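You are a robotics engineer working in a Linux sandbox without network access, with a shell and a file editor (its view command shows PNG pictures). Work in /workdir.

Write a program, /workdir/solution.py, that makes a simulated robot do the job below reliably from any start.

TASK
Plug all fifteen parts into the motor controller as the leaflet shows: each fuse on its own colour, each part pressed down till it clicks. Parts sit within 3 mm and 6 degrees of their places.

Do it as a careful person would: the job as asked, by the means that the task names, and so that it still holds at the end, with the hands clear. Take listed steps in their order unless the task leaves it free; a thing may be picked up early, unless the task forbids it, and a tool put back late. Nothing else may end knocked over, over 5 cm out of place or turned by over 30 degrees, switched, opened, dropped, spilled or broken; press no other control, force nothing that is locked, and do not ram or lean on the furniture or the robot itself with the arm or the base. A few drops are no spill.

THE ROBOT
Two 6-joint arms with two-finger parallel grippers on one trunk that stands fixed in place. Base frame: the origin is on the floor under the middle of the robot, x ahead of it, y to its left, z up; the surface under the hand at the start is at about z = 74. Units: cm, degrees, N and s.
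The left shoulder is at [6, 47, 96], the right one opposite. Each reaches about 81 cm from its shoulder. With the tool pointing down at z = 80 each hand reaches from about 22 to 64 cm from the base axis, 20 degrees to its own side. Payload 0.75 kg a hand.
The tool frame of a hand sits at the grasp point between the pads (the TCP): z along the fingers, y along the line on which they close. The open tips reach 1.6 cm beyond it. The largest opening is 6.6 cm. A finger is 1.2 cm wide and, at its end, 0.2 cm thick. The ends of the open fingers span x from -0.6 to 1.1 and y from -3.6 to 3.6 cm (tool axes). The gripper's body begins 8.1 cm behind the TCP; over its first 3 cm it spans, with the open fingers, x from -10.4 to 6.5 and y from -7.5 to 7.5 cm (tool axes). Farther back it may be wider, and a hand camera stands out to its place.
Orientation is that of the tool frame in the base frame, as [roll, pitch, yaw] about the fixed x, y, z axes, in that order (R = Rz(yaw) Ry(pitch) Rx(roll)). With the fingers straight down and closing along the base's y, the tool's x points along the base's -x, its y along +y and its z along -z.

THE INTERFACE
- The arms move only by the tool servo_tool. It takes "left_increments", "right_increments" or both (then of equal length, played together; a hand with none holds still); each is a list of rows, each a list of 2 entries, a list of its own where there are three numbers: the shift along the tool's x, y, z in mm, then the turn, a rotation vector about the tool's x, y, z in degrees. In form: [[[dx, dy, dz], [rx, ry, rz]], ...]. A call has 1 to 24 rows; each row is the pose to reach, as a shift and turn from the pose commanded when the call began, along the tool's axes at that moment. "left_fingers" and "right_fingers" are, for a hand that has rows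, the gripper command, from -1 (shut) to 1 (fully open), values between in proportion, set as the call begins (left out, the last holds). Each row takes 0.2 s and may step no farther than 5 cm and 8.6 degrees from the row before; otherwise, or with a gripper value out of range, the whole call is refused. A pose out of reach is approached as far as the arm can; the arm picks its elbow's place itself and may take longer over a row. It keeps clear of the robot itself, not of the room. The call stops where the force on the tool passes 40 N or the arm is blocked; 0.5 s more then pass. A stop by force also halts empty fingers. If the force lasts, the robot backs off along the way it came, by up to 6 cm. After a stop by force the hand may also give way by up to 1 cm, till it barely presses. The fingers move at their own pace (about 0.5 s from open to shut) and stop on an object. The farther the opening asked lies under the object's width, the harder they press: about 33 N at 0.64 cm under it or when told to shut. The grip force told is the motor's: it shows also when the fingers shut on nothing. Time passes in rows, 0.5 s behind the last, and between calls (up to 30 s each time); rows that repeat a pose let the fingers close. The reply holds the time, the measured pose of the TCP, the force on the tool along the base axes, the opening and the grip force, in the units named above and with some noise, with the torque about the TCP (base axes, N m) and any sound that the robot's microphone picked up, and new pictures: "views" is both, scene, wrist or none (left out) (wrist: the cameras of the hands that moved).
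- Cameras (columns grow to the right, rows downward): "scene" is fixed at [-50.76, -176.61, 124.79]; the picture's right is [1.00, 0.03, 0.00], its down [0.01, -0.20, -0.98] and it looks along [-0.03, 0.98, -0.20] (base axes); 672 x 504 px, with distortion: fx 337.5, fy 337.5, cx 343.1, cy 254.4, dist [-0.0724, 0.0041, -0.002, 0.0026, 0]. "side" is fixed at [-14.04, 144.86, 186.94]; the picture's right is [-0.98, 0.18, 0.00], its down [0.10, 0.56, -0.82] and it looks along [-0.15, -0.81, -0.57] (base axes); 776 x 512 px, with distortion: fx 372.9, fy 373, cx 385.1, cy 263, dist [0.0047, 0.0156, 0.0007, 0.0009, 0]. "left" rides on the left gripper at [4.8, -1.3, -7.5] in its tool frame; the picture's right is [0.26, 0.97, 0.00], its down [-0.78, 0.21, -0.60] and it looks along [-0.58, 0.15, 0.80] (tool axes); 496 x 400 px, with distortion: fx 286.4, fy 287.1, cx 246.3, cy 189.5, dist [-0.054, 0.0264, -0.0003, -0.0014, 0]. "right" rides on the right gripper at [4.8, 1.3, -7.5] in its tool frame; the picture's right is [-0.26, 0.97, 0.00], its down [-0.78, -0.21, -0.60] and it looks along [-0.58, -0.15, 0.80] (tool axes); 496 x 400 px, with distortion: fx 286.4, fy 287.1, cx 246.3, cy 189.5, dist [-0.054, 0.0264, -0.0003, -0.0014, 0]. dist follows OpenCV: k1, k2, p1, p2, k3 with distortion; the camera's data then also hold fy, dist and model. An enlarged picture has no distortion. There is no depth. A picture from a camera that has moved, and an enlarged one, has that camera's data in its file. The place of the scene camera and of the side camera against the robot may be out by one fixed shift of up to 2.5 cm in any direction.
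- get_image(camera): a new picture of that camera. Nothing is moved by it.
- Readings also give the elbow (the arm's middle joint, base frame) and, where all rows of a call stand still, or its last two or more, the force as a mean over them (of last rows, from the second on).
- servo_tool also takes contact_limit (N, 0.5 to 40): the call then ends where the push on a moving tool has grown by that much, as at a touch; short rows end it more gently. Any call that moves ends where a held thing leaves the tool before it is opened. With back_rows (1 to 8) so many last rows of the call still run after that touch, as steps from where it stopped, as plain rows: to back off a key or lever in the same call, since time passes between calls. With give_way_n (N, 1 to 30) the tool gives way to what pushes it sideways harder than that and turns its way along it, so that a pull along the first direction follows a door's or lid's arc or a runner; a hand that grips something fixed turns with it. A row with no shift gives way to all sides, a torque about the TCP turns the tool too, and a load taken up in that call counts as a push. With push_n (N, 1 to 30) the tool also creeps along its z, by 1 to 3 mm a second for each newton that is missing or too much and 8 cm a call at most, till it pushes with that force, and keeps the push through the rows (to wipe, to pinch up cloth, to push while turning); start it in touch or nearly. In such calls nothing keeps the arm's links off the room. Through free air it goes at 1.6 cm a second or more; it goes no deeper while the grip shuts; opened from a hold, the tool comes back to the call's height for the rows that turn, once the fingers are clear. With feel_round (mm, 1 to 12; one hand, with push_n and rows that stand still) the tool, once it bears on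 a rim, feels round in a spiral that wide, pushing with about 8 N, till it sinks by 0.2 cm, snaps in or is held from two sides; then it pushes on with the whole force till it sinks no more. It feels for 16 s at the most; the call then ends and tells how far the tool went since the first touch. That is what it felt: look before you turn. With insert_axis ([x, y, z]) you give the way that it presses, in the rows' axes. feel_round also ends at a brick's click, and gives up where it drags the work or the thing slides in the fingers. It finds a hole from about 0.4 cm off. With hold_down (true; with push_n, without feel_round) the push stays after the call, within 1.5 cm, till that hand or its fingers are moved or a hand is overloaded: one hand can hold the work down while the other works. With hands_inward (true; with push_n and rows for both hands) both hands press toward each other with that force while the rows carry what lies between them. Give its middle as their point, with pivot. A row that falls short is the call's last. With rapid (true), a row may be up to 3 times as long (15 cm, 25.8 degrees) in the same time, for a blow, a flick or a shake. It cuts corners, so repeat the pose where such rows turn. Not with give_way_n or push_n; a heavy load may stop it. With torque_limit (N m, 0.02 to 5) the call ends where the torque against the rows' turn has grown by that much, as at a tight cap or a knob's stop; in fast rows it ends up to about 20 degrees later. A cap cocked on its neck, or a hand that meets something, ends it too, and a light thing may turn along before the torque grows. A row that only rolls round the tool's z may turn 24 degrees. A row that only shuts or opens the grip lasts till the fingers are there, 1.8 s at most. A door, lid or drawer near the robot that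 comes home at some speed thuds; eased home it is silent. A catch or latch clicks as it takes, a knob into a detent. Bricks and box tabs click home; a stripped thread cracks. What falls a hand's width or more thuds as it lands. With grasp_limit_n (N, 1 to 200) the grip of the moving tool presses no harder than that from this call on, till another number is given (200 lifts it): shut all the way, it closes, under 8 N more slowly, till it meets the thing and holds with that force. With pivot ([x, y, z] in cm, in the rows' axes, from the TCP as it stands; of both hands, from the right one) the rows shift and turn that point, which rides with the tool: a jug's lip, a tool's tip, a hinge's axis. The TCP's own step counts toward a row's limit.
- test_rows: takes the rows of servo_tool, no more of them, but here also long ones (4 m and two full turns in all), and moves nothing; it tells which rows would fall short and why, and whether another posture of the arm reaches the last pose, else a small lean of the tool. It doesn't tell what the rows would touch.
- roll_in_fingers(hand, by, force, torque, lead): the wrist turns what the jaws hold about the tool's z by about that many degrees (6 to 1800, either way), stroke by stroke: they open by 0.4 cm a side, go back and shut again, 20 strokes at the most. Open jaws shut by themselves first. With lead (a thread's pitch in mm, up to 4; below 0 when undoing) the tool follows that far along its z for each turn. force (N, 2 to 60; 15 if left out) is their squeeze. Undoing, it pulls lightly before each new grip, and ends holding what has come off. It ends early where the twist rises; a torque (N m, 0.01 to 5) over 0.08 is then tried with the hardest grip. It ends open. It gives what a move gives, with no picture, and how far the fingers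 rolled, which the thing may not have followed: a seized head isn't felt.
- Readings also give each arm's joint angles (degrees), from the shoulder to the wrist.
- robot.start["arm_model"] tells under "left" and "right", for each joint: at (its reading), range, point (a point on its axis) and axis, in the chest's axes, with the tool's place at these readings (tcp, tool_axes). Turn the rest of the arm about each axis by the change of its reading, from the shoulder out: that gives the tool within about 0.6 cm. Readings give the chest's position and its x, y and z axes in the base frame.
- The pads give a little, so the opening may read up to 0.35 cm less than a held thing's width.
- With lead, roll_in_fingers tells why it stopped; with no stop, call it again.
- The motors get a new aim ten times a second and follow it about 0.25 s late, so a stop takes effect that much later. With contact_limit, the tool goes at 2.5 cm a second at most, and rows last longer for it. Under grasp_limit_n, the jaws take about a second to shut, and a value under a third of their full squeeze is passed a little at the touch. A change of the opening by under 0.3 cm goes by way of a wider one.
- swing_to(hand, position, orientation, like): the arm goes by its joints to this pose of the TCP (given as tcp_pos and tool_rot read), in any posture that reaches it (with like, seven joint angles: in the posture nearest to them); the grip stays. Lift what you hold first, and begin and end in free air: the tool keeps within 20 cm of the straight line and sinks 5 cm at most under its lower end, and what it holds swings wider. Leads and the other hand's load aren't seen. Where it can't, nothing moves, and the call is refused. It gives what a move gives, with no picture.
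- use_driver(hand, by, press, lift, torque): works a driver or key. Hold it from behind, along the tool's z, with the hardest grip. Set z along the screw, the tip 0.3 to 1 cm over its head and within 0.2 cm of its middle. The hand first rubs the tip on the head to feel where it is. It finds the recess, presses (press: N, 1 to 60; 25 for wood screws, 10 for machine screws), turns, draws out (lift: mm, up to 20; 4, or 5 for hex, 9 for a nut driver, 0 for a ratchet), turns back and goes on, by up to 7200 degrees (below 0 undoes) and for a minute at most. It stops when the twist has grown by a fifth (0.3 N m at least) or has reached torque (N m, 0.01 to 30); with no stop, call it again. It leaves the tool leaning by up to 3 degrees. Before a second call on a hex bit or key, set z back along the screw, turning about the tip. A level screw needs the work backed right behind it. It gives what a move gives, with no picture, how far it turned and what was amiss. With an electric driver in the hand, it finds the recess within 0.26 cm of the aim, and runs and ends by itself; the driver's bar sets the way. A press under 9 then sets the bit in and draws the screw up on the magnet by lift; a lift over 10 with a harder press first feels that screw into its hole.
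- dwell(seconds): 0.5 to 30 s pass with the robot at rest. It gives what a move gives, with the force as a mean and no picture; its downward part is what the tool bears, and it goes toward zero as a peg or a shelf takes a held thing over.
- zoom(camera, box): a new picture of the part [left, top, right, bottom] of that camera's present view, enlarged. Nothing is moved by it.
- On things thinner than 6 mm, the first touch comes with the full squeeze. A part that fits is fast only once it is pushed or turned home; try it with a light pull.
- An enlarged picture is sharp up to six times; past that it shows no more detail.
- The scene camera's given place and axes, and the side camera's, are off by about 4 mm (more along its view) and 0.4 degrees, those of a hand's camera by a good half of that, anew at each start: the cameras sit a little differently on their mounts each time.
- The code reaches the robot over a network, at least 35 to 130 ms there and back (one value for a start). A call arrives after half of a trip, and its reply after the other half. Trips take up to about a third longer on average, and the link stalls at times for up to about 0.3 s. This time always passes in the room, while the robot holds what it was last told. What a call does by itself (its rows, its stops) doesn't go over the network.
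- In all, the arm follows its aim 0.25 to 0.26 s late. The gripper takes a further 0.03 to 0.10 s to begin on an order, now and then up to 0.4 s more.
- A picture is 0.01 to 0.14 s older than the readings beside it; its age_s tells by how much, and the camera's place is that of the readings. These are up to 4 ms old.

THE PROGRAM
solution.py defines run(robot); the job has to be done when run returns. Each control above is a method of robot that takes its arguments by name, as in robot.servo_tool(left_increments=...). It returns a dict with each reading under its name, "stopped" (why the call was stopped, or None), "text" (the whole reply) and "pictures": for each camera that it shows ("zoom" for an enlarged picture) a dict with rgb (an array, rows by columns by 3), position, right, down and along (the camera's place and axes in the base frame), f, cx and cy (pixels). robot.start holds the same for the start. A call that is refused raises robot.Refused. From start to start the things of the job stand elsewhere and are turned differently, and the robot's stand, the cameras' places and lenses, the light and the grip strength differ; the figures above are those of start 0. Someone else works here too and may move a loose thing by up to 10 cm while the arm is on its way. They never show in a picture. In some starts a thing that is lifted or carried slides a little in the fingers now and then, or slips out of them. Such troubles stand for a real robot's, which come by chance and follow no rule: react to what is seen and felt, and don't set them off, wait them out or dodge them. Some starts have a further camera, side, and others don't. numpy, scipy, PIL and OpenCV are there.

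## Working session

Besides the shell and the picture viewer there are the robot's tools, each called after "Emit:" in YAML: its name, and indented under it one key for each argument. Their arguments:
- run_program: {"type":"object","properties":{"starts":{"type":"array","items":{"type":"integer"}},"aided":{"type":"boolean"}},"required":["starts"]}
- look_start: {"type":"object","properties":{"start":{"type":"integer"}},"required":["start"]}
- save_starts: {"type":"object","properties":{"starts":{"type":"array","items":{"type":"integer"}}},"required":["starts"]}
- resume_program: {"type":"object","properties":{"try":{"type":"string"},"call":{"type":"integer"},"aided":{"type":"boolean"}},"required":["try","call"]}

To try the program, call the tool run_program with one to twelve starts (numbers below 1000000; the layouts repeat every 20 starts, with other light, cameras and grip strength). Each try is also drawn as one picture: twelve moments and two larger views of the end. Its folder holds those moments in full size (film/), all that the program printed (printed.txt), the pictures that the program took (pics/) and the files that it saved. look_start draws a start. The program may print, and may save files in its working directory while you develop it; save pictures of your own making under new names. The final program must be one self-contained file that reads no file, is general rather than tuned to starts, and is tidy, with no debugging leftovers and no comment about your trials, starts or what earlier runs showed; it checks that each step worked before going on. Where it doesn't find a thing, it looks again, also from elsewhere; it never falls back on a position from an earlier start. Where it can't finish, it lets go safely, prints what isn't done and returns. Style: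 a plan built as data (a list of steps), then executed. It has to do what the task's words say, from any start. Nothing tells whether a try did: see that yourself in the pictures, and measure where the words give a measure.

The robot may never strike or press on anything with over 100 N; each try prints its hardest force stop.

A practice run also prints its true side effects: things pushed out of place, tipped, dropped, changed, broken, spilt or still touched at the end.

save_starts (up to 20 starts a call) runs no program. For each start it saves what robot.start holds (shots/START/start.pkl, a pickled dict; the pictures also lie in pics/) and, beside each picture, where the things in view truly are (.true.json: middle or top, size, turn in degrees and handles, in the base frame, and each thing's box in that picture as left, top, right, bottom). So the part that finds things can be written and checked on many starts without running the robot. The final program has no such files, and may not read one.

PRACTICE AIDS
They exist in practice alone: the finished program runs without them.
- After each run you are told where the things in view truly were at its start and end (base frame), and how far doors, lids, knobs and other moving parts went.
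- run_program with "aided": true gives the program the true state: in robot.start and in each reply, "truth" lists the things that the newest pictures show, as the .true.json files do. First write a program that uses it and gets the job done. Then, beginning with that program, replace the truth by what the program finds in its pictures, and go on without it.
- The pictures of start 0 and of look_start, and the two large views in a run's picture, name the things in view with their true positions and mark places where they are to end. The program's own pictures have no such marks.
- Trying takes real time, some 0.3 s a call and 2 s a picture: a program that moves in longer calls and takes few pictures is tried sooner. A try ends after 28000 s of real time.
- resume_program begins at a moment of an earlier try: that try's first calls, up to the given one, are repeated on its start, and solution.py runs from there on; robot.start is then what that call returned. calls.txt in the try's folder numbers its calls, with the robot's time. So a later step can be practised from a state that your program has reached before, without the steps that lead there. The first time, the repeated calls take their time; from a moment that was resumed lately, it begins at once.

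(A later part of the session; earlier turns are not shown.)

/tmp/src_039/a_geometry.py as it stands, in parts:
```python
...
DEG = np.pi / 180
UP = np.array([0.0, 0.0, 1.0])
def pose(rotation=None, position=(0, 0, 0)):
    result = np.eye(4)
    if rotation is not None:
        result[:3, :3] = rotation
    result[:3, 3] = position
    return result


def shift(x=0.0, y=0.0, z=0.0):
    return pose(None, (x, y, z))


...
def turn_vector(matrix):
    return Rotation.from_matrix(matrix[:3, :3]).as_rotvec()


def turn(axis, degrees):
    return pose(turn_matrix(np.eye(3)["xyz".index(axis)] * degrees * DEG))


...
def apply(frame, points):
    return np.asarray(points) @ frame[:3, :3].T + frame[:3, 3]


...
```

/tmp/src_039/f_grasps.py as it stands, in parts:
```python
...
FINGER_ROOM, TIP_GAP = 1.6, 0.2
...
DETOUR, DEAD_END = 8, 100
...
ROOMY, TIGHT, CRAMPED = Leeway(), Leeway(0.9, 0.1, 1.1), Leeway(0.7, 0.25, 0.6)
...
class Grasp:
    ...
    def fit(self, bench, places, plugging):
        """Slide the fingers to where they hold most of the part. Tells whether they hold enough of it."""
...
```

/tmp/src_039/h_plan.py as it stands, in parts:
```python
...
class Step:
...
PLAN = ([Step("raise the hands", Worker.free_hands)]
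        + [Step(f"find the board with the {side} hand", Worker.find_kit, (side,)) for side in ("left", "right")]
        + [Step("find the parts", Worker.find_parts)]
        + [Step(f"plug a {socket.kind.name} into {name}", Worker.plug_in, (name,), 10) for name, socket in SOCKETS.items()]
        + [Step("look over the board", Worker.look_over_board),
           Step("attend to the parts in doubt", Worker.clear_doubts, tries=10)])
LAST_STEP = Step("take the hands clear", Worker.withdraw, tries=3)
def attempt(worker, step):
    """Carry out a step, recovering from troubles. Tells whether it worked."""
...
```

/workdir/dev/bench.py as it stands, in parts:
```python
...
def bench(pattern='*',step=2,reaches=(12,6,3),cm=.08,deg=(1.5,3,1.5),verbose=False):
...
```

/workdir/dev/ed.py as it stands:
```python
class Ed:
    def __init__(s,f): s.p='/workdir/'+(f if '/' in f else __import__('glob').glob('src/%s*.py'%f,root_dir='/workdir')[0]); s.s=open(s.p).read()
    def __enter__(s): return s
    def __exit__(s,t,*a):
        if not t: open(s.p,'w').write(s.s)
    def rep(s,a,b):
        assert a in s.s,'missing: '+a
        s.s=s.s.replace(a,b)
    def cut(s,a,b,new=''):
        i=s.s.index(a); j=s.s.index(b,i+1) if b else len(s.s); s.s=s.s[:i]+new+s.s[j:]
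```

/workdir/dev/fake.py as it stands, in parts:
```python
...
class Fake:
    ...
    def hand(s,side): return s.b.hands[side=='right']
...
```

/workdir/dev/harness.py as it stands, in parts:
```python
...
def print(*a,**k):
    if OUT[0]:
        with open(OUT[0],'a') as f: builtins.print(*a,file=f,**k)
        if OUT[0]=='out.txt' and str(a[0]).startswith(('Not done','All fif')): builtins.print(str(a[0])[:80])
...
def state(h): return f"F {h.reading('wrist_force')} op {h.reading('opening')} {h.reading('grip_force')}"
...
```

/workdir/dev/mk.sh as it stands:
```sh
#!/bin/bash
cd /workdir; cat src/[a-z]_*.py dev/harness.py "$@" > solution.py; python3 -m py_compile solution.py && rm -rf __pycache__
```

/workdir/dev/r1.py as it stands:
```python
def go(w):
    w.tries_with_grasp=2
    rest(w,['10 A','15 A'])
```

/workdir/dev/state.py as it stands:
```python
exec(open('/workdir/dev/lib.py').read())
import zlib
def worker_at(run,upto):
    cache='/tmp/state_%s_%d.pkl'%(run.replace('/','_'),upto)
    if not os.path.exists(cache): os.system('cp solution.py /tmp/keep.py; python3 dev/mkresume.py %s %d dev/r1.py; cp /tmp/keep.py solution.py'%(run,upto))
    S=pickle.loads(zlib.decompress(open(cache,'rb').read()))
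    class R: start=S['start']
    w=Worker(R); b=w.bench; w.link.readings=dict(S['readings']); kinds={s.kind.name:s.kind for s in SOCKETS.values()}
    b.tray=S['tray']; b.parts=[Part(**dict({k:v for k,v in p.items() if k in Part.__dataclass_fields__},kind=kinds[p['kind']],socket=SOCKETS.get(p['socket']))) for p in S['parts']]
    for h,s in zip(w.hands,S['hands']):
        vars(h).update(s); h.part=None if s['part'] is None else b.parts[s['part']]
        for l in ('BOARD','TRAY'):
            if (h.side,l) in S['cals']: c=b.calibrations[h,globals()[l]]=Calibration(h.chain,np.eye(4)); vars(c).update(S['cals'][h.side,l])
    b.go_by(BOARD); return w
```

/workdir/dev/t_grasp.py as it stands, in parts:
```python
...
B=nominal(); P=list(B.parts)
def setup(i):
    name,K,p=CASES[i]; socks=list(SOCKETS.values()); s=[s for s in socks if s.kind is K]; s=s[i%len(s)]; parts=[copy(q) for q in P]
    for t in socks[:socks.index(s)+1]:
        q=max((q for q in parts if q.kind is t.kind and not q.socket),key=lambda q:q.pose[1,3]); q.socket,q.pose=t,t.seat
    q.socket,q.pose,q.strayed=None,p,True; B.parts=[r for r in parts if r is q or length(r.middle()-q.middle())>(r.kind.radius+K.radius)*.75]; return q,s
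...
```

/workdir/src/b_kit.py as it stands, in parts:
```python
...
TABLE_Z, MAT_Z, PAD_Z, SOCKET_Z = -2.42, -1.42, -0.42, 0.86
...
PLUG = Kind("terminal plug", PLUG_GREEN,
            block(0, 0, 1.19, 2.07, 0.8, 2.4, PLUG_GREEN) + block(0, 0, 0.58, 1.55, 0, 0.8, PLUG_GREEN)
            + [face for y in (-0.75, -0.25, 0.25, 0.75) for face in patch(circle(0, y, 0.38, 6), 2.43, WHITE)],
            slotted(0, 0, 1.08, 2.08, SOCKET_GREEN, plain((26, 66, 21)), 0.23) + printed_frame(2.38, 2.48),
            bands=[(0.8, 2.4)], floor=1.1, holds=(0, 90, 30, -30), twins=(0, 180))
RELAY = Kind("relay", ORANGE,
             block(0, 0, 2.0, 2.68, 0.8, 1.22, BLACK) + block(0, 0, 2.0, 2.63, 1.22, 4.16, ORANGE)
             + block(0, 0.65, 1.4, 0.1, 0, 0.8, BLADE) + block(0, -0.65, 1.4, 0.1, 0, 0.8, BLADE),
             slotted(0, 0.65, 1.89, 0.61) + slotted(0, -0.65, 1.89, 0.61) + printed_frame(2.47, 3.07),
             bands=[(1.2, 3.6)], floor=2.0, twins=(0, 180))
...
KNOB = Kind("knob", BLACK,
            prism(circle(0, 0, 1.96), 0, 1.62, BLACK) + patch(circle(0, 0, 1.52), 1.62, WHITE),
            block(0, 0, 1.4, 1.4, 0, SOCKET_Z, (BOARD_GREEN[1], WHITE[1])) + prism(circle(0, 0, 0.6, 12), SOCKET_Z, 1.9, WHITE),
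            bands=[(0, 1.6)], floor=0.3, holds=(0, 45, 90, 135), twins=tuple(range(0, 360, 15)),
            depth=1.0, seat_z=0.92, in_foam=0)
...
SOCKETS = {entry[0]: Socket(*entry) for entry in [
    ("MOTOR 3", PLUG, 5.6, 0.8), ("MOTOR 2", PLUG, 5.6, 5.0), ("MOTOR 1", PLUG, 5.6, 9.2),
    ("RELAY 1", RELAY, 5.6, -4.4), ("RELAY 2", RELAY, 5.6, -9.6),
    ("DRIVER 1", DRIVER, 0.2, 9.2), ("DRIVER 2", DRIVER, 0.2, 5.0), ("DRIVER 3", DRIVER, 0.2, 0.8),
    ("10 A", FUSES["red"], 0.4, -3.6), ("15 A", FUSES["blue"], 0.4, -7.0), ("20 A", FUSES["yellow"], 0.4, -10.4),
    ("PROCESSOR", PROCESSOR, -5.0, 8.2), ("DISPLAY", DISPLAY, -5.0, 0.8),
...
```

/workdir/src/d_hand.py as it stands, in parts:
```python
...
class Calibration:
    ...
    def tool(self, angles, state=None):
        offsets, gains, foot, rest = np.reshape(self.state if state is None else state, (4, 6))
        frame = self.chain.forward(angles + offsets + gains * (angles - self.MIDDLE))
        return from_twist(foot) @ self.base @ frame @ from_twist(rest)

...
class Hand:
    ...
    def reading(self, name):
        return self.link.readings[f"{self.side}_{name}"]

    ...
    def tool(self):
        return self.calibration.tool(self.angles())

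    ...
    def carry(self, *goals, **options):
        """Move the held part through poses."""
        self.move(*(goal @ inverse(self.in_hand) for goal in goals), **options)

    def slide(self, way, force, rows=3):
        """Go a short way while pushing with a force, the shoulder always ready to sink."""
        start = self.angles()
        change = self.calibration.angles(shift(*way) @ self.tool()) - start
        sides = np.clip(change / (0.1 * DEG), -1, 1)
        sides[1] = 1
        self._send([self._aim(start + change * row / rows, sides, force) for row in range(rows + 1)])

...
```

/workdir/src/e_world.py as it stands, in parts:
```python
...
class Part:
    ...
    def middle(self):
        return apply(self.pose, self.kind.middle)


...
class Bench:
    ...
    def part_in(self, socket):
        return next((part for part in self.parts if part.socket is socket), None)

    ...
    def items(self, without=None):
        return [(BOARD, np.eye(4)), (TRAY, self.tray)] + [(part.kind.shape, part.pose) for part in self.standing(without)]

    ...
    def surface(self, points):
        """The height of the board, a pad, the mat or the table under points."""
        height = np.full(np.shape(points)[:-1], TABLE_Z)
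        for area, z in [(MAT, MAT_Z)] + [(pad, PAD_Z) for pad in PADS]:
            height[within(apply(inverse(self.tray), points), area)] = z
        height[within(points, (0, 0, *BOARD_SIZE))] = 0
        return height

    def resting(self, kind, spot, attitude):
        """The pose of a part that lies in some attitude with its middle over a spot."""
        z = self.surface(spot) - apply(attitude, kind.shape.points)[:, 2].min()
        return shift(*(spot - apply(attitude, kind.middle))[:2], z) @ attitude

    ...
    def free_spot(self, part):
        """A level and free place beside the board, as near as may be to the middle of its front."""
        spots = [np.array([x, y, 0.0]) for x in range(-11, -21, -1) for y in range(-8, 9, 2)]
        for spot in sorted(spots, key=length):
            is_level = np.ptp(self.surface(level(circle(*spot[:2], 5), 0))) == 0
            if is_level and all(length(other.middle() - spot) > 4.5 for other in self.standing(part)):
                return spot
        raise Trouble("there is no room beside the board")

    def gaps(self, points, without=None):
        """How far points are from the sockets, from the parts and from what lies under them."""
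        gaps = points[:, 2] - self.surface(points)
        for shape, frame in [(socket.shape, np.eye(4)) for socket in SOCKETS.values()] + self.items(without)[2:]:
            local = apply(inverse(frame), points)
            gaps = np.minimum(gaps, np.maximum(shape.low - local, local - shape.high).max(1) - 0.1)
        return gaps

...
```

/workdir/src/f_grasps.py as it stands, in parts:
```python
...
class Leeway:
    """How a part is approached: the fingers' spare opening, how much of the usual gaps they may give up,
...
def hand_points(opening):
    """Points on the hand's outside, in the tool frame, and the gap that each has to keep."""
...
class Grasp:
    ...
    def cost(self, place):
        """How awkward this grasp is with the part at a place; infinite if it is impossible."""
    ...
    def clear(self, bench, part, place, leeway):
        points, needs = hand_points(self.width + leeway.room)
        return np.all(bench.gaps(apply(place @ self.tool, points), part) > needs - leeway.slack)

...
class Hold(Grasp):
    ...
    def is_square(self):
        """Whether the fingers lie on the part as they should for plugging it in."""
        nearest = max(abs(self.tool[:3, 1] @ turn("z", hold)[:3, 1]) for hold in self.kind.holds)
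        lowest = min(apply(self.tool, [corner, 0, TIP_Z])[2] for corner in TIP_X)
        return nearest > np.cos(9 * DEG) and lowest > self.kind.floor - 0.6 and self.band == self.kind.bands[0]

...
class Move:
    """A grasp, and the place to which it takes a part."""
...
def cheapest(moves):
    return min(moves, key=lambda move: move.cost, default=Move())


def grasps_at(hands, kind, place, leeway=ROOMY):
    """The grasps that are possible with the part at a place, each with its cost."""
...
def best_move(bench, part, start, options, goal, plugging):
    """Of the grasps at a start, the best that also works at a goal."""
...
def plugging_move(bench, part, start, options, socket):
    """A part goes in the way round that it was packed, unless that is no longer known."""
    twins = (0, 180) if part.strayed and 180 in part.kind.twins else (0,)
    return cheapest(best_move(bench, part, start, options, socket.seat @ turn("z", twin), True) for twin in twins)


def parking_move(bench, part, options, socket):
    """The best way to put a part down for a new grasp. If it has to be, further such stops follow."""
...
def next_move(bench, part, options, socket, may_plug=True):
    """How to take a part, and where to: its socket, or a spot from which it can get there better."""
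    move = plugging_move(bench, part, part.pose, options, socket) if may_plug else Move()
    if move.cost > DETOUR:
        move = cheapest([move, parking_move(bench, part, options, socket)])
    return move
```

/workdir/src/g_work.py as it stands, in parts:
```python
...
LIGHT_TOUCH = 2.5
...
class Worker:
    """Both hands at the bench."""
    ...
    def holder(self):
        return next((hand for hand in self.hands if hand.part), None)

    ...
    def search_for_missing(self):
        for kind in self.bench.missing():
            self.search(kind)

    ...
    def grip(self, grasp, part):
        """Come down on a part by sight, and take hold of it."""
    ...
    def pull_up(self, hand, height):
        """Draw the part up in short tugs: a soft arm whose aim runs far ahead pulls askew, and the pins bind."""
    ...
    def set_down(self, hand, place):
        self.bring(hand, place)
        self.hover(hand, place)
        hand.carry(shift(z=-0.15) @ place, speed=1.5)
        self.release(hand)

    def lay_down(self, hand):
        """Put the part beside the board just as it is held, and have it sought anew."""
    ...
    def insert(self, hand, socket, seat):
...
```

```bash
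cd /workdir && cat > dev/t_plan.py <<'EOF'
# plays the grasp planning through from a saved state
exec(open('/workdir/dev/state.py').read())
w=worker_at(sys.argv[1],int(sys.argv[2])); b=w.bench
if len(sys.argv)>3:
    pl=[p for p in b.parts if p.kind is PLUG]; ref=[p for p in pl if not p.socket and p.pose is not None][0]
    for p,y in zip(pl,(-17,-22,-27)):
        p.pose=pose(ref.pose[:3,:3],(ref.pose[0,3],y,ref.pose[2,3])); p.socket=None
for name,s in SOCKETS.items():
    if b.part_in(s): continue
    part=max((p for p in b.parts if p.kind is s.kind and not p.socket),key=lambda p:(b.surface(p.middle())!=PAD_Z,p.pose[1,3])); out=[]
    for _ in range(5):
        t=time.process_time(); m=next_move(b,part,grasps_at(w.hands,part.kind,part.pose),s)
        if not m.grasp: out.append('NONE'); break
        out.append('%s%d/%d>%s c%.1f (%.1fs)'%(m.grasp.hand.side[0],m.grasp.yaw,m.grasp.tilt,'seat' if m.plugging else np.round(turn_vector(m.place)/DEG),m.cost,time.process_time()-t))
        part.pose=m.place
        if m.plugging: part.socket=s; break
    print(name,' | '.join(out))
EOF
export OMP_NUM_THREADS=1; (python3 dev/t_plan.py 039/41 95 r > /tmp/o1 2>&1 &  python3 dev/t_plan.py 039/43 100 r > /tmp/o2 2>&1; wait); cat /tmp/o1 /tmp/o2;  python3 dev/t_plan.py 039/43 214 2>&1 | tail -13 | head -2
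```

```text
MOTOR 3 r0/30>[0. 0. 0.] c22.0 (4.7s) | r30/50>seat c13.4 (4.8s)
MOTOR 2 r0/25>[ 0.  0. 30.] c16.1 (4.1s) | l-30/45>seat c8.1 (4.3s)
MOTOR 1 r0/25>[0. 0. 0.] c12.6 (4.7s) | l0/45>seat c4.5 (0.1s)
RELAY 1 l0/30>[0. 0. 0.] c17.6 (2.4s) | r0/50>seat c8.8 (2.5s)
RELAY 2 l0/30>[0. 0. 0.] c10.3 (2.4s) | r0/40>seat c1.8 (0.1s)
DRIVER 1 l0/30>seat c0.4 (0.1s)
DRIVER 2 l0/40>seat c3.1 (0.1s)
DRIVER 3 l0/55>seat c12.5 (3.9s)
10 A r0/40>seat c3.3 (0.1s)
15 A r0/30>seat c1.1 (0.1s)
20 A r0/25>seat c0.0 (0.1s)
PROCESSOR r0/25>[0. 0. 0.] c9.1 (4.0s) | l0/30>seat c0.8 (0.1s)
DISPLAY l0/40>seat c3.7 (0.1s)
SPEED l315/40>seat c2.7 (0.1s)
TORQUE r0/25>seat c0.0 (0.1s)
MOTOR 3 r0/30>[ 0.  0. 30.] c18.2 (4.6s) | l-30/45>seat c10.0 (4.8s)
MOTOR 2 r0/25>[ 0.  0. 30.] c14.1 (4.7s) | l-30/40>seat c6.1 (0.1s)
MOTOR 1 r0/25>[0. 0. 0.] c10.0 (4.7s) | l0/40>seat c2.0 (0.2s)
RELAY 1 l180/25>[ 0.  0. 90.] c14.6 (2.5s) | r0/45>seat c6.5 (0.1s)
RELAY 2 l0/25>[0. 0. 0.] c9.1 (2.6s) | r0/35>seat c1.0 (0.1s)
DRIVER 1 l0/25>seat c0.1 (0.1s)
DRIVER 2 l0/35>seat c1.7 (0.1s)
DRIVER 3 l0/45>seat c6.8 (0.2s)
10 A r0/35>seat c2.6 (0.1s)
15 A r0/25>seat c0.8 (0.1s)
20 A r0/25>seat c0.0 (0.1s)
PROCESSOR r0/20>[0. 0. 0.] c8.4 (5.0s) | l0/25>seat c0.1 (0.1s)
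DISPLAY l0/35>seat c1.6 (0.1s)
SPEED l315/35>seat c1.5 (0.1s)
TORQUE r90/25>seat c0.0 (0.1s)
MOTOR 3 NONE
RELAY 1 l180/25>[  0.   0. 120.] c15.0 (2.5s) | r0/45>seat c6.9 (0.1s)
```

```bash
cd /workdir && cat > /tmp/p2.py <<'EOF'
import sys; sys.path.insert(0,'/workdir/dev')
from ed import Ed
with Ed('b') as e:
    e.rep('holds=(0, 45, 90, 135), twins','holds=tuple(range(0, 180, 15)), twins')
with Ed('f') as e:
    e.rep('''2 * (self.kind is not KNOB and self.yaw % 180 != 0) + 3''','''2 * (self.yaw % (45 if self.kind is KNOB else 180) != 0) + 3''')
    e.rep('''crossing = 3 * max(self.hand.sign * tool[1, 2], 0)''','''crossing = 1.6 * abs(tool[1, 2]) + 1.4 * self.hand.sign * tool[1, 2]''')
EOF
python3 /tmp/p2.py; cat > /tmp/t7.py <<'EOF'
exec(open('/workdir/dev/state.py').read())
w=worker_at('039/43',214); b=w.bench; s=SOCKETS['MOTOR 3']
part=[p for p in b.parts if p.kind is PLUG and not p.socket][0]; print(part.pose,part.strayed); kind=PLUG
spot=b.free_spot(part)
for att in kind.rests[1:2]:
  for yaw in range(0,360,30):
    p=b.resting(kind,spot,turn('z',yaw)@att); o=grasps_at(w.hands,kind,p); n=[0,0,0,0]
    for y2 in range(0,360,30):
        q=b.resting(kind,spot,turn('z',y2))
        for c,g in o:
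            if g.cost(q)<np.inf:
                g=copy(g); n[0]+=1
                if g.fit(b,[p,q],False):
                    n[1]+=1; n[2]+=g.clear(b,part,p,ROOMY); n[3]+=g.clear(b,part,p,ROOMY) and g.clear(b,part,q,ROOMY)
    print(yaw,len(o),n,'from start',best_move(b,part,part.pose,grasps_at(w.hands,kind,part.pose),p,False).cost)
EOF
OMP_NUM_THREADS=1 python3 /tmp/t7.py
```

```text
[[  0.01  -0.87   0.5  -10.59]
 [ -0.02   0.5    0.87   0.54]
 [ -1.    -0.02  -0.02  -0.88]
 [  0.     0.     0.     1.  ]] True
0 92 [0, 0, 0, 0] from start inf
30 86 [16, 16, np.int64(0), np.int64(0)] from start inf
60 101 [69, 69, np.int64(0), np.int64(0)] from start inf
90 78 [66, 66, np.int64(0), np.int64(0)] from start inf
120 101 [68, 68, np.int64(8), np.int64(2)] from start inf
150 95 [114, 114, np.int64(33), np.int64(18)] from start inf
180 92 [140, 140, np.int64(66), np.int64(33)] from start inf
210 86 [110, 110, np.int64(33), np.int64(15)] from start inf
240 101 [64, 64, np.int64(8), np.int64(2)] from start inf
270 78 [74, 74, np.int64(0), np.int64(0)] from start inf
300 101 [74, 74, np.int64(0), np.int64(0)] from start inf
330 95 [20, 20, np.int64(0), np.int64(0)] from start inf
```

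```bash
cd /workdir && cat > /tmp/p3.py <<'EOF'
import sys; sys.path.insert(0,'/workdir/dev')
from ed import Ed
with Ed('e') as e:
    e.rep('''        """A level and free place beside the board, as near as may be to the middle of its front."""
        spots = [np.array([x, y, 0.0]) for x in range(-11, -21, -1) for y in range(-8, 9, 2)]
''','''        """A level and free place near the middle of the board's front. A stray needs room to be turned over."""
        spots = [np.array([x, y, 0.0]) for x in range(-14 if part.strayed else -11, -23, -1) for y in range(-8, 9, 2)]
''')
with Ed('dev/t_plan.py') as e:
    e.rep('''t=time.process_time(); m=next_move(b,part,grasps_at(w.hands,part.kind,part.pose),s)
''','''t=time.process_time()
        for lw in (ROOMY,TIGHT,CRAMPED):
            m=next_move(b,part,grasps_at(w.hands,part.kind,part.pose,lw),s)
            if m.grasp: break
''')
EOF
python3 /tmp/p3.py; export OMP_NUM_THREADS=1; python3 dev/t_plan.py 039/43 214 2>&1 | tail -13; grep -n "^MAT\|^TABLE_Z" src/b_kit.py;  time python3 dev/t_grasp.py
```

```text
MOTOR 3 r0/110>[-69.  69.  69.] c40.9 (240.6s) | l0/55>[  0.   0. -30.] c24.5 (10.2s) | r30/45>seat c11.2 (11.6s)
RELAY 1 l180/25>[ 0.  0. 90.] c15.1 (2.2s) | r0/45>seat c7.0 (0.1s)
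RELAY 2 l0/25>[0. 0. 0.] c9.1 (2.3s) | r0/35>seat c1.1 (0.1s)
DRIVER 1 l0/25>seat c0.1 (0.1s)
DRIVER 2 l0/35>seat c1.6 (0.1s)
DRIVER 3 l0/45>seat c6.8 (0.1s)
10 A r0/35>seat c2.8 (0.1s)
15 A r0/25>seat c0.9 (0.1s)
20 A r0/25>seat c0.0 (0.1s)
PROCESSOR r0/20>[0. 0. 0.] c8.5 (4.0s) | l0/25>seat c0.1 (0.1s)
DISPLAY l0/35>seat c1.6 (0.1s)
SPEED l315/35>seat c1.6 (0.3s)
TORQUE r0/25>seat c0.0 (0.4s)
11:MAT_BLUE = WOOD[0], (130, 146, 150)
35:MAT = 1.0, 0, 30.0, 60.0
36:TABLE_Z, MAT_Z, PAD_Z, SOCKET_Z = -2.42, -1.42, -0.42, 0.86
Still running in the background as job /tmp/bash_jobs.1000/403ee4be3db1 (pid 12904).
```

```bash
kill -- -$(cat /tmp/bash_jobs.1000/403ee4be3db1/pid); cd /workdir && cat > /tmp/p4.py <<'EOF'
import sys; sys.path.insert(0,'/workdir/dev')
from ed import Ed
with Ed('f') as e:
    e.cut('def parking_move(','def next_move(','''def parking_move(bench, part, options, socket):
    """The best way to put a part down for the grasp that plugs it in; failing that, a way by two such stops."""
    kind, spot = part.kind, bench.free_spot(part)
    as_it_lies = (pose(part.pose[:3, :3]),) if part.strayed and part.pose is not None else ()
    places = [bench.resting(kind, spot, turn("z", yaw) @ attitude)
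              for attitude in kind.rests + as_it_lies for yaw in range(0, 360, 30)]
    stops = [(place, grasps_at(bench.hands, kind, place)) for place in places]
    costs = [plugging_move(bench, part, *stop, socket).cost for stop in stops]

    def to_last_stops(start, grasps):
        for place, onward in zip(places, costs):
            if onward < np.inf:
                move = best_move(bench, part, start, grasps, place, False)
                yield Move(move.cost + DETOUR * (2 - place[2, 2]) + onward, move.grasp, place)

    best = cheapest(to_last_stops(part.pose, options))
    if not best.grasp:
        moves = [best_move(bench, part, part.pose, options, place, False) for place in places]
        for move, stop in sorted(zip(moves, stops), key=lambda entry: entry[0].cost):
            if move.grasp and any(onward.grasp for onward in to_last_stops(*stop)):
                return Move(move.cost + 5 * DETOUR, move.grasp, move.place)
    return best


''')
EOF
python3 /tmp/p4.py; export OMP_NUM_THREADS=1; python3 dev/t_plan.py 039/43 214 2>&1 | tail -13 | head -1;  time timeout 500 python3 dev/t_grasp.py
```

```text
MOTOR 3 r0/110>[-69.  69.  69.] c40.4 (75.7s) | l0/55>[  0.   0. -30.] c24.5 (9.1s) | r30/45>seat c11.2 (10.6s)
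0 25.0 relay [-10.7  16.2   0.3] up [ 0.23 -0.93 -0.27] cost inf None options 15 fit 0 clear [0, 0, 0]
2 25.2 blue fuse [  1.2 -25.4  -0.2] up [-0.01 -1.    0.04] cost inf None options 34 fit 34 clear [33, 33, 33]
14 26.1 red fuse [ 0.7 -5.3  0.2] up [ 0.03 -1.    0.09] cost inf None options 15 fit 15 clear [2, 4, 6]
20 26.7 blue fuse [  0.5 -11.5   0.2] up [ 0.04 -1.    0.08] cost inf None options 22 fit 22 clear [17, 17, 18]
29 27.1 display [4.1 9.8 0.6] up [-0.06  0.01 -1.  ] cost inf None options 15 fit 0 clear [0, 0, 0]
34 27.6 blue fuse [ 0.4 -8.7  0.2] up [-0.03 -1.    0.04] cost inf None options 18 fit 18 clear [15, 15, 15]
37 27.9 red fuse [ 2.9 -3.7  0.2] up [ 0.03 -1.    0.02] cost inf None options 4 fit 4 clear [0, 0, 0]
39 27.12 driver [-2.   7.5  0.8] up [ 0.01  0.93 -0.37] cost inf None options 41 fit 20 clear [17, 17, 18]
43 28.3 red fuse [ 0.4 -8.   0.5] up [-0.03 -0.83 -0.56] cost inf None options 18 fit 18 clear [15, 15, 15]
49 28.9 blue fuse [  1.1 -16.5  -0.2] up [-0.   -1.    0.07] cost inf None options 25 fit 25 clear [23, 23, 23]
55 x25 knob [12.3  7.  -0.4] up [-0.7  -0.71  0.06] cost inf None options 0 fit 0 clear [0, 0, 0]
57 x26 display [-6.1  4.7  0.6] up [-0.06  0.01 -1.  ] cost inf None options 17 fit 0 clear [0, 0, 0]
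58 x27 terminal plug [  4.4 -13.2  -0.1] up [ 0.02 -0.92 -0.4 ] cost inf None options 16 fit 0 clear [0, 0, 0]
48 of 61 cpu max 62.2
real	6m23.334s
user	11m1.774s
sys	1m26.013s
```

```bash
cd /workdir && cat > /tmp/t8.py <<'EOF'
exec(open('/workdir/dev/t_grasp.py').read())
for i in (2,14):
    q,s=setup(i); kind=q.kind; print(s.name)
    for spot in (np.array([-11.,0,0]),B.free_spot(q),np.array([-11.,-6,0]),np.array([-17.,-6,0])):
        places=[B.resting(kind,spot,turn('z',y)@a) for a in kind.rests for y in range(0,360,30)]
        o=grasps_at(B.hands,kind,q.pose)
        print(spot,'\n  on',np.array([plugging_move(B,q,p,grasps_at(B.hands,kind,p),s).cost for p in places]).round(),'\n  to',np.array([best_move(B,q,q.pose,o,p,False).cost for p in places]).round())
EOF
OMP_NUM_THREADS=1 python3 /tmp/t8.py
```

```text
15 A
[-11.   0.   0.] 
  on [inf inf inf inf inf inf inf inf inf inf inf inf inf inf inf inf inf inf inf inf inf inf inf inf] 
  to [inf inf inf inf inf inf inf inf inf inf inf inf  7. 12. inf  4.  4.  4.  4. 10. inf  8.  6.  6.]
[-17.   0.   0.] 
  on [inf inf inf inf inf inf inf inf inf inf inf inf inf inf inf inf inf inf inf inf inf inf inf inf] 
  to [inf inf inf inf inf inf inf inf inf inf inf inf  6.  6.  6.  4.  4.  4.  4.  4.  7.  6.  6.  6.]
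[-11.  -6.   0.] 
  on [inf inf inf inf inf inf inf inf inf inf inf inf inf inf inf inf inf inf inf inf inf inf inf inf] 
  to [inf inf inf inf inf inf inf inf inf inf inf inf  6.  6.  5.  4.  4.  4.  4.  5.  6.  6.  6.  6.]
[-17.  -6.   0.] 
  on [inf inf inf inf inf inf inf inf inf inf inf inf inf inf inf inf inf inf inf inf inf inf inf inf] 
  to [inf inf inf inf inf inf inf inf inf inf inf inf  6.  5.  5.  4.  4.  5.  4.  4.  4.  5.  6.  6.]
10 A
[-11.   0.   0.] 
  on [inf inf inf inf inf inf inf inf inf inf inf inf inf inf inf inf inf inf inf inf inf inf inf inf] 
  to [inf inf inf inf inf inf inf inf inf inf inf inf inf inf inf inf inf inf inf inf inf inf inf inf]
[-17.   0.   0.] 
  on [inf inf inf inf inf inf inf inf inf inf inf inf inf inf inf inf inf inf inf inf inf inf inf inf] 
  to [inf inf inf inf inf inf inf inf inf inf inf inf inf inf inf inf inf inf inf inf inf inf inf inf]
[-11.  -6.   0.] 
  on [inf inf inf inf inf inf inf inf inf inf inf inf inf inf inf inf inf inf inf inf inf inf inf inf] 
  to [inf inf inf inf inf inf inf inf inf inf inf inf inf inf inf inf inf inf inf inf inf inf inf inf]
[-17.  -6.   0.] 
  on [inf inf inf inf inf inf inf inf inf inf inf inf inf inf inf inf inf inf inf inf inf inf inf inf] 
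  to [inf inf inf inf inf inf inf inf inf inf inf inf inf inf inf inf inf inf inf inf inf inf inf inf]
```

```bash
cd /workdir && cat > /tmp/t8.py <<'EOF'
exec(open('/workdir/dev/t_grasp.py').read())
for i in (2,14,3):
    q,s=setup(i); kind=q.kind; print(s.name)
    if 'fuse' not in kind.name: continue
    spot=B.free_spot(q)
    for y in range(0,360,60):
        p=B.resting(kind,spot,turn('z',y)@kind.rests[0]); o=grasps_at(B.hands,kind,p); n=np.zeros(4,int); ex=[]
        for tw_ in (0,180):
            seat=s.seat@turn('z',tw_)
            for c,g in o:
                if g.cost(seat)<np.inf:
                    g=copy(g); n[0]+=1
                    if g.fit(B,[p],True):
                        n[1]+=1; n[2]+=g.clear(B,q,p,ROOMY); n[3]+=g.clear(B,q,seat,ROOMY)
                        pts,needs=hand_points(g.width+1.6); P_=apply(seat@g.tool,pts); gp=B.gaps(P_,q)-needs; ex.append((round(gp.min(),2),g.hand.side[0],g.yaw,g.tilt,P_[gp.argmin()].round(1),pts[gp.argmin()].round(1)))
        print(y,len(o),n,max(ex,key=lambda e:e[0]) if ex else '')
EOF
OMP_NUM_THREADS=1 python3 /tmp/t8.py; grep -h "== [12][05] A" runs/036*/out.txt | head -20
```

```text
15 A
0 53 [10 10  5  0] (np.float64(-0.0), 'r', 270, 40, array([  4.2, -10.5,   4.7]), array([ 0.8, -3.8, -2.9]))
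60 57 [0 0 0 0] 
120 53 [0 0 0 0] 
180 53 [0 0 0 0] 
240 57 [5 5 5 0] (np.float64(-0.07), 'r', 270, 55, array([  4.2, -11.1,   3.8]), array([ 0.8, -3.8, -2.9]))
300 53 [10 10  7  0] (np.float64(-0.0), 'r', 270, 40, array([  4.2, -10.5,   4.7]), array([ 0.8, -3.8, -2.9]))
10 A
0 53 [10 10  5  0] (np.float64(-0.27), 'r', 270, 35, array([ 4.4, -8.2,  4.5]), array([ 2.1, -4. , -3.4]))
60 57 [0 0 0 0] 
120 53 [0 0 0 0] 
180 53 [0 0 0 0] 
240 57 [5 5 5 0] (np.float64(-0.85), 'r', 90, -45, array([  4.8, -10. ,   3.9]), array([-2.2,  4.4, -4.4]))
300 53 [10 10  7  0] (np.float64(-0.27), 'r', 270, 35, array([ 4.4, -8.2,  4.5]), array([ 2.1, -4. , -3.4]))
DISPLAY
297 == 20 A t 403 r 0 25 [  1. -17.] -> seat [0. 0. 0.] c0
334 == 20 A t 455 r 270 45 [  1. -13.] -> seat [  0.   0. 180.] c9
306 == 20 A t 437 r 0 25 [  1. -17.] -> seat [0. 0. 0.] c0
549 == 20 A t 799 r 0 25 [  1. -17.] -> seat [0. 0. 0.] c0
585 == 20 A t 856 r 0 25 [  0. -10.] -> seat [0. 0. 0.] c0
997 == 20 A t 1814 r 0 25 [  1. -17.] -> seat [0. 0. 0.] c0
```

```bash
cd /workdir && cat > /tmp/p5.py <<'EOF'
import sys; sys.path.insert(0,'/workdir/dev')
from ed import Ed
with Ed('f') as e:
    e.rep('FINGER_ROOM, TIP_GAP = 1.6, 0.2','FINGER_ROOM, ROOM_AT_SOCKET, TIP_GAP = 1.6, 0.9, 0.2')
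    e.rep('''        return (self.fit(bench, [start] if plugging else [start, goal], plugging)
                and self.clear(bench, part, start, self.leeway) and self.clear(bench, part, goal, ROOMY))''','''        return (self.fit(bench, [start] if plugging else [start, goal], plugging)
                and self.clear(bench, part, start, self.leeway)
                and self.clear(bench, part, goal, Leeway(ROOM_AT_SOCKET if plugging else FINGER_ROOM)))''')
    e.rep('''        return self.clear(bench, part, goal, Leeway(slack=0.4)) and (self.is_square() or not plugging)''','''        return (self.clear(bench, part, goal, Leeway(ROOM_AT_SOCKET if plugging else FINGER_ROOM, slack=0.4))
                and (self.is_square() or not plugging))''')
with Ed('g') as e:
    e.rep('''        load = 1 if part.socket else -2
''','''        load, room = (1, ROOM_AT_SOCKET) if part.socket else (SET_LOAD[0], FINGER_ROOM)
''')
    e.rep('opening=hand.reading("opening") + FINGER_ROOM)','opening=hand.reading("opening") + room)')
    e.rep('LIGHT_TOUCH = 2.5\n','LIGHT_TOUCH = 2.5\nSET_LOAD = [0, True]\n')
    e.rep('''        hand.carry(shift(z=-0.15) @ place, speed=1.5)
''','''        hand.carry(shift(z=-0.15) @ place, speed=1.5)
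        if SET_LOAD[1]:
            hand.slide(np.zeros(3), -LIGHT_TOUCH * UP, 1)
''')
    e.rep('''        options = grasps_at(self.hands, part.kind, part.pose)
        grasp = best_move(self.bench, part, part.pose, options, part.seat, True).grasp
        if not grasp:
            raise Trouble''','''        for leeway in (ROOMY, TIGHT):
            options = grasps_at(self.hands, part.kind, part.pose, leeway)
            grasp = best_move(self.bench, part, part.pose, options, part.seat, True).grasp
            if grasp:
                break
        else:
            raise Trouble''')
EOF
python3 /tmp/p5.py; cat > dev/e13.py <<'EOF'
# set-down variants
def experiment(robot):
    w=Worker(robot); b=w.bench; k=int(robot.start['left_tcp_pos'][2]*100)
    for s in PLAN[:4]: attempt(w,s)
    V=[(-2,True),(0,True),(1.5,True),(0,False)]
    def once(w,kind,yaw):
        w.search_for_missing()
        if w.holder(): w.lay_down(w.holder()); w.search_for_missing()
        c=[p for p in b.parts if p.kind is kind and p.pose[2,2]>.9]
        if not c: return
        part=max(c,key=lambda p:(b.surface(p.middle())!=PAD_Z,p.pose[1,3])); part.strayed=False
        o=grasps_at(w.hands[::-1],kind,part.pose); o=[(c+(g.hand.side==('left' if kind is PLUG else 'right'))*5,g) for c,g in o]
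        m=best_move(b,part,part.pose,o,b.resting(kind,b.free_spot(part),turn('z',yaw)),False)
        if not m.grasp: return
        w.grip(m.grasp,part); w.pull_up(m.grasp.hand,0.85); print('VARIANT',kind.name[-4:],SET_LOAD); w.set_down(m.grasp.hand,m.place)
    for i in range(12):
        SET_LOAD[:]=V[(i+k)%4]; attempt(w,Step('set down',once,(PLUG,30) if i<8 else (RELAY,0),1))
    attempt(w,LAST_STEP)
EOF
dev/mk.sh dev/e13.py; export OMP_NUM_THREADS=1; (python3 dev/t_plan.py 039/41 95 r > /tmp/o1 2>&1 &  python3 dev/t_plan.py 039/43 100 r > /tmp/o2 2>&1; wait); cat /tmp/o1 /tmp/o2 | sed 's/ ([0-9.]*s)//g' | tr '\n' ';'
```

```text
MOTOR 3 r0/30>[0. 0. 0.] c22.1 | r30/50>seat c13.6;MOTOR 2 r0/25>[ 0.  0. 30.] c16.2 | l-30/45>seat c8.2;MOTOR 1 r0/25>[0. 0. 0.] c12.6 | l0/45>seat c4.5;RELAY 1 l0/30>[0. 0. 0.] c17.6 | r0/50>seat c8.8;RELAY 2 l0/30>[0. 0. 0.] c10.3 | r0/40>seat c1.8;DRIVER 1 l0/30>seat c0.4;DRIVER 2 l0/40>seat c3.1;DRIVER 3 l0/55>seat c12.5;10 A r0/40>seat c3.3;15 A r0/30>seat c1.1;20 A r0/25>seat c0.0;PROCESSOR r0/25>[0. 0. 0.] c9.1 | l0/30>seat c0.8;DISPLAY l0/40>seat c3.7;SPEED l315/40>seat c2.9;TORQUE r0/25>seat c0.0;MOTOR 3 r0/30>[ 0.  0. 30.] c18.4 | l-30/45>seat c10.1;MOTOR 2 r0/25>[ 0.  0. 30.] c14.2 | l-30/40>seat c6.1;MOTOR 1 r0/25>[0. 0. 0.] c10.0 | l0/40>seat c2.0;RELAY 1 l180/25>[ 0.  0. 90.] c14.8 | r0/45>seat c6.6;RELAY 2 l0/25>[0. 0. 0.] c9.1 | r0/35>seat c1.0;DRIVER 1 l0/25>seat c0.1;DRIVER 2 l0/35>seat c1.7;DRIVER 3 l0/45>seat c6.8;10 A r0/35>seat c2.6;15 A r0/25>seat c0.8;20 A r0/25>seat c0.0;PROCESSOR r0/20>[0. 0. 0.] c8.4 | l0/25>seat c0.1;DISPLAY l0/35>seat c1.6;SPEED l315/35>seat c1.7;TORQUE r0/25>seat c0.0;
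```

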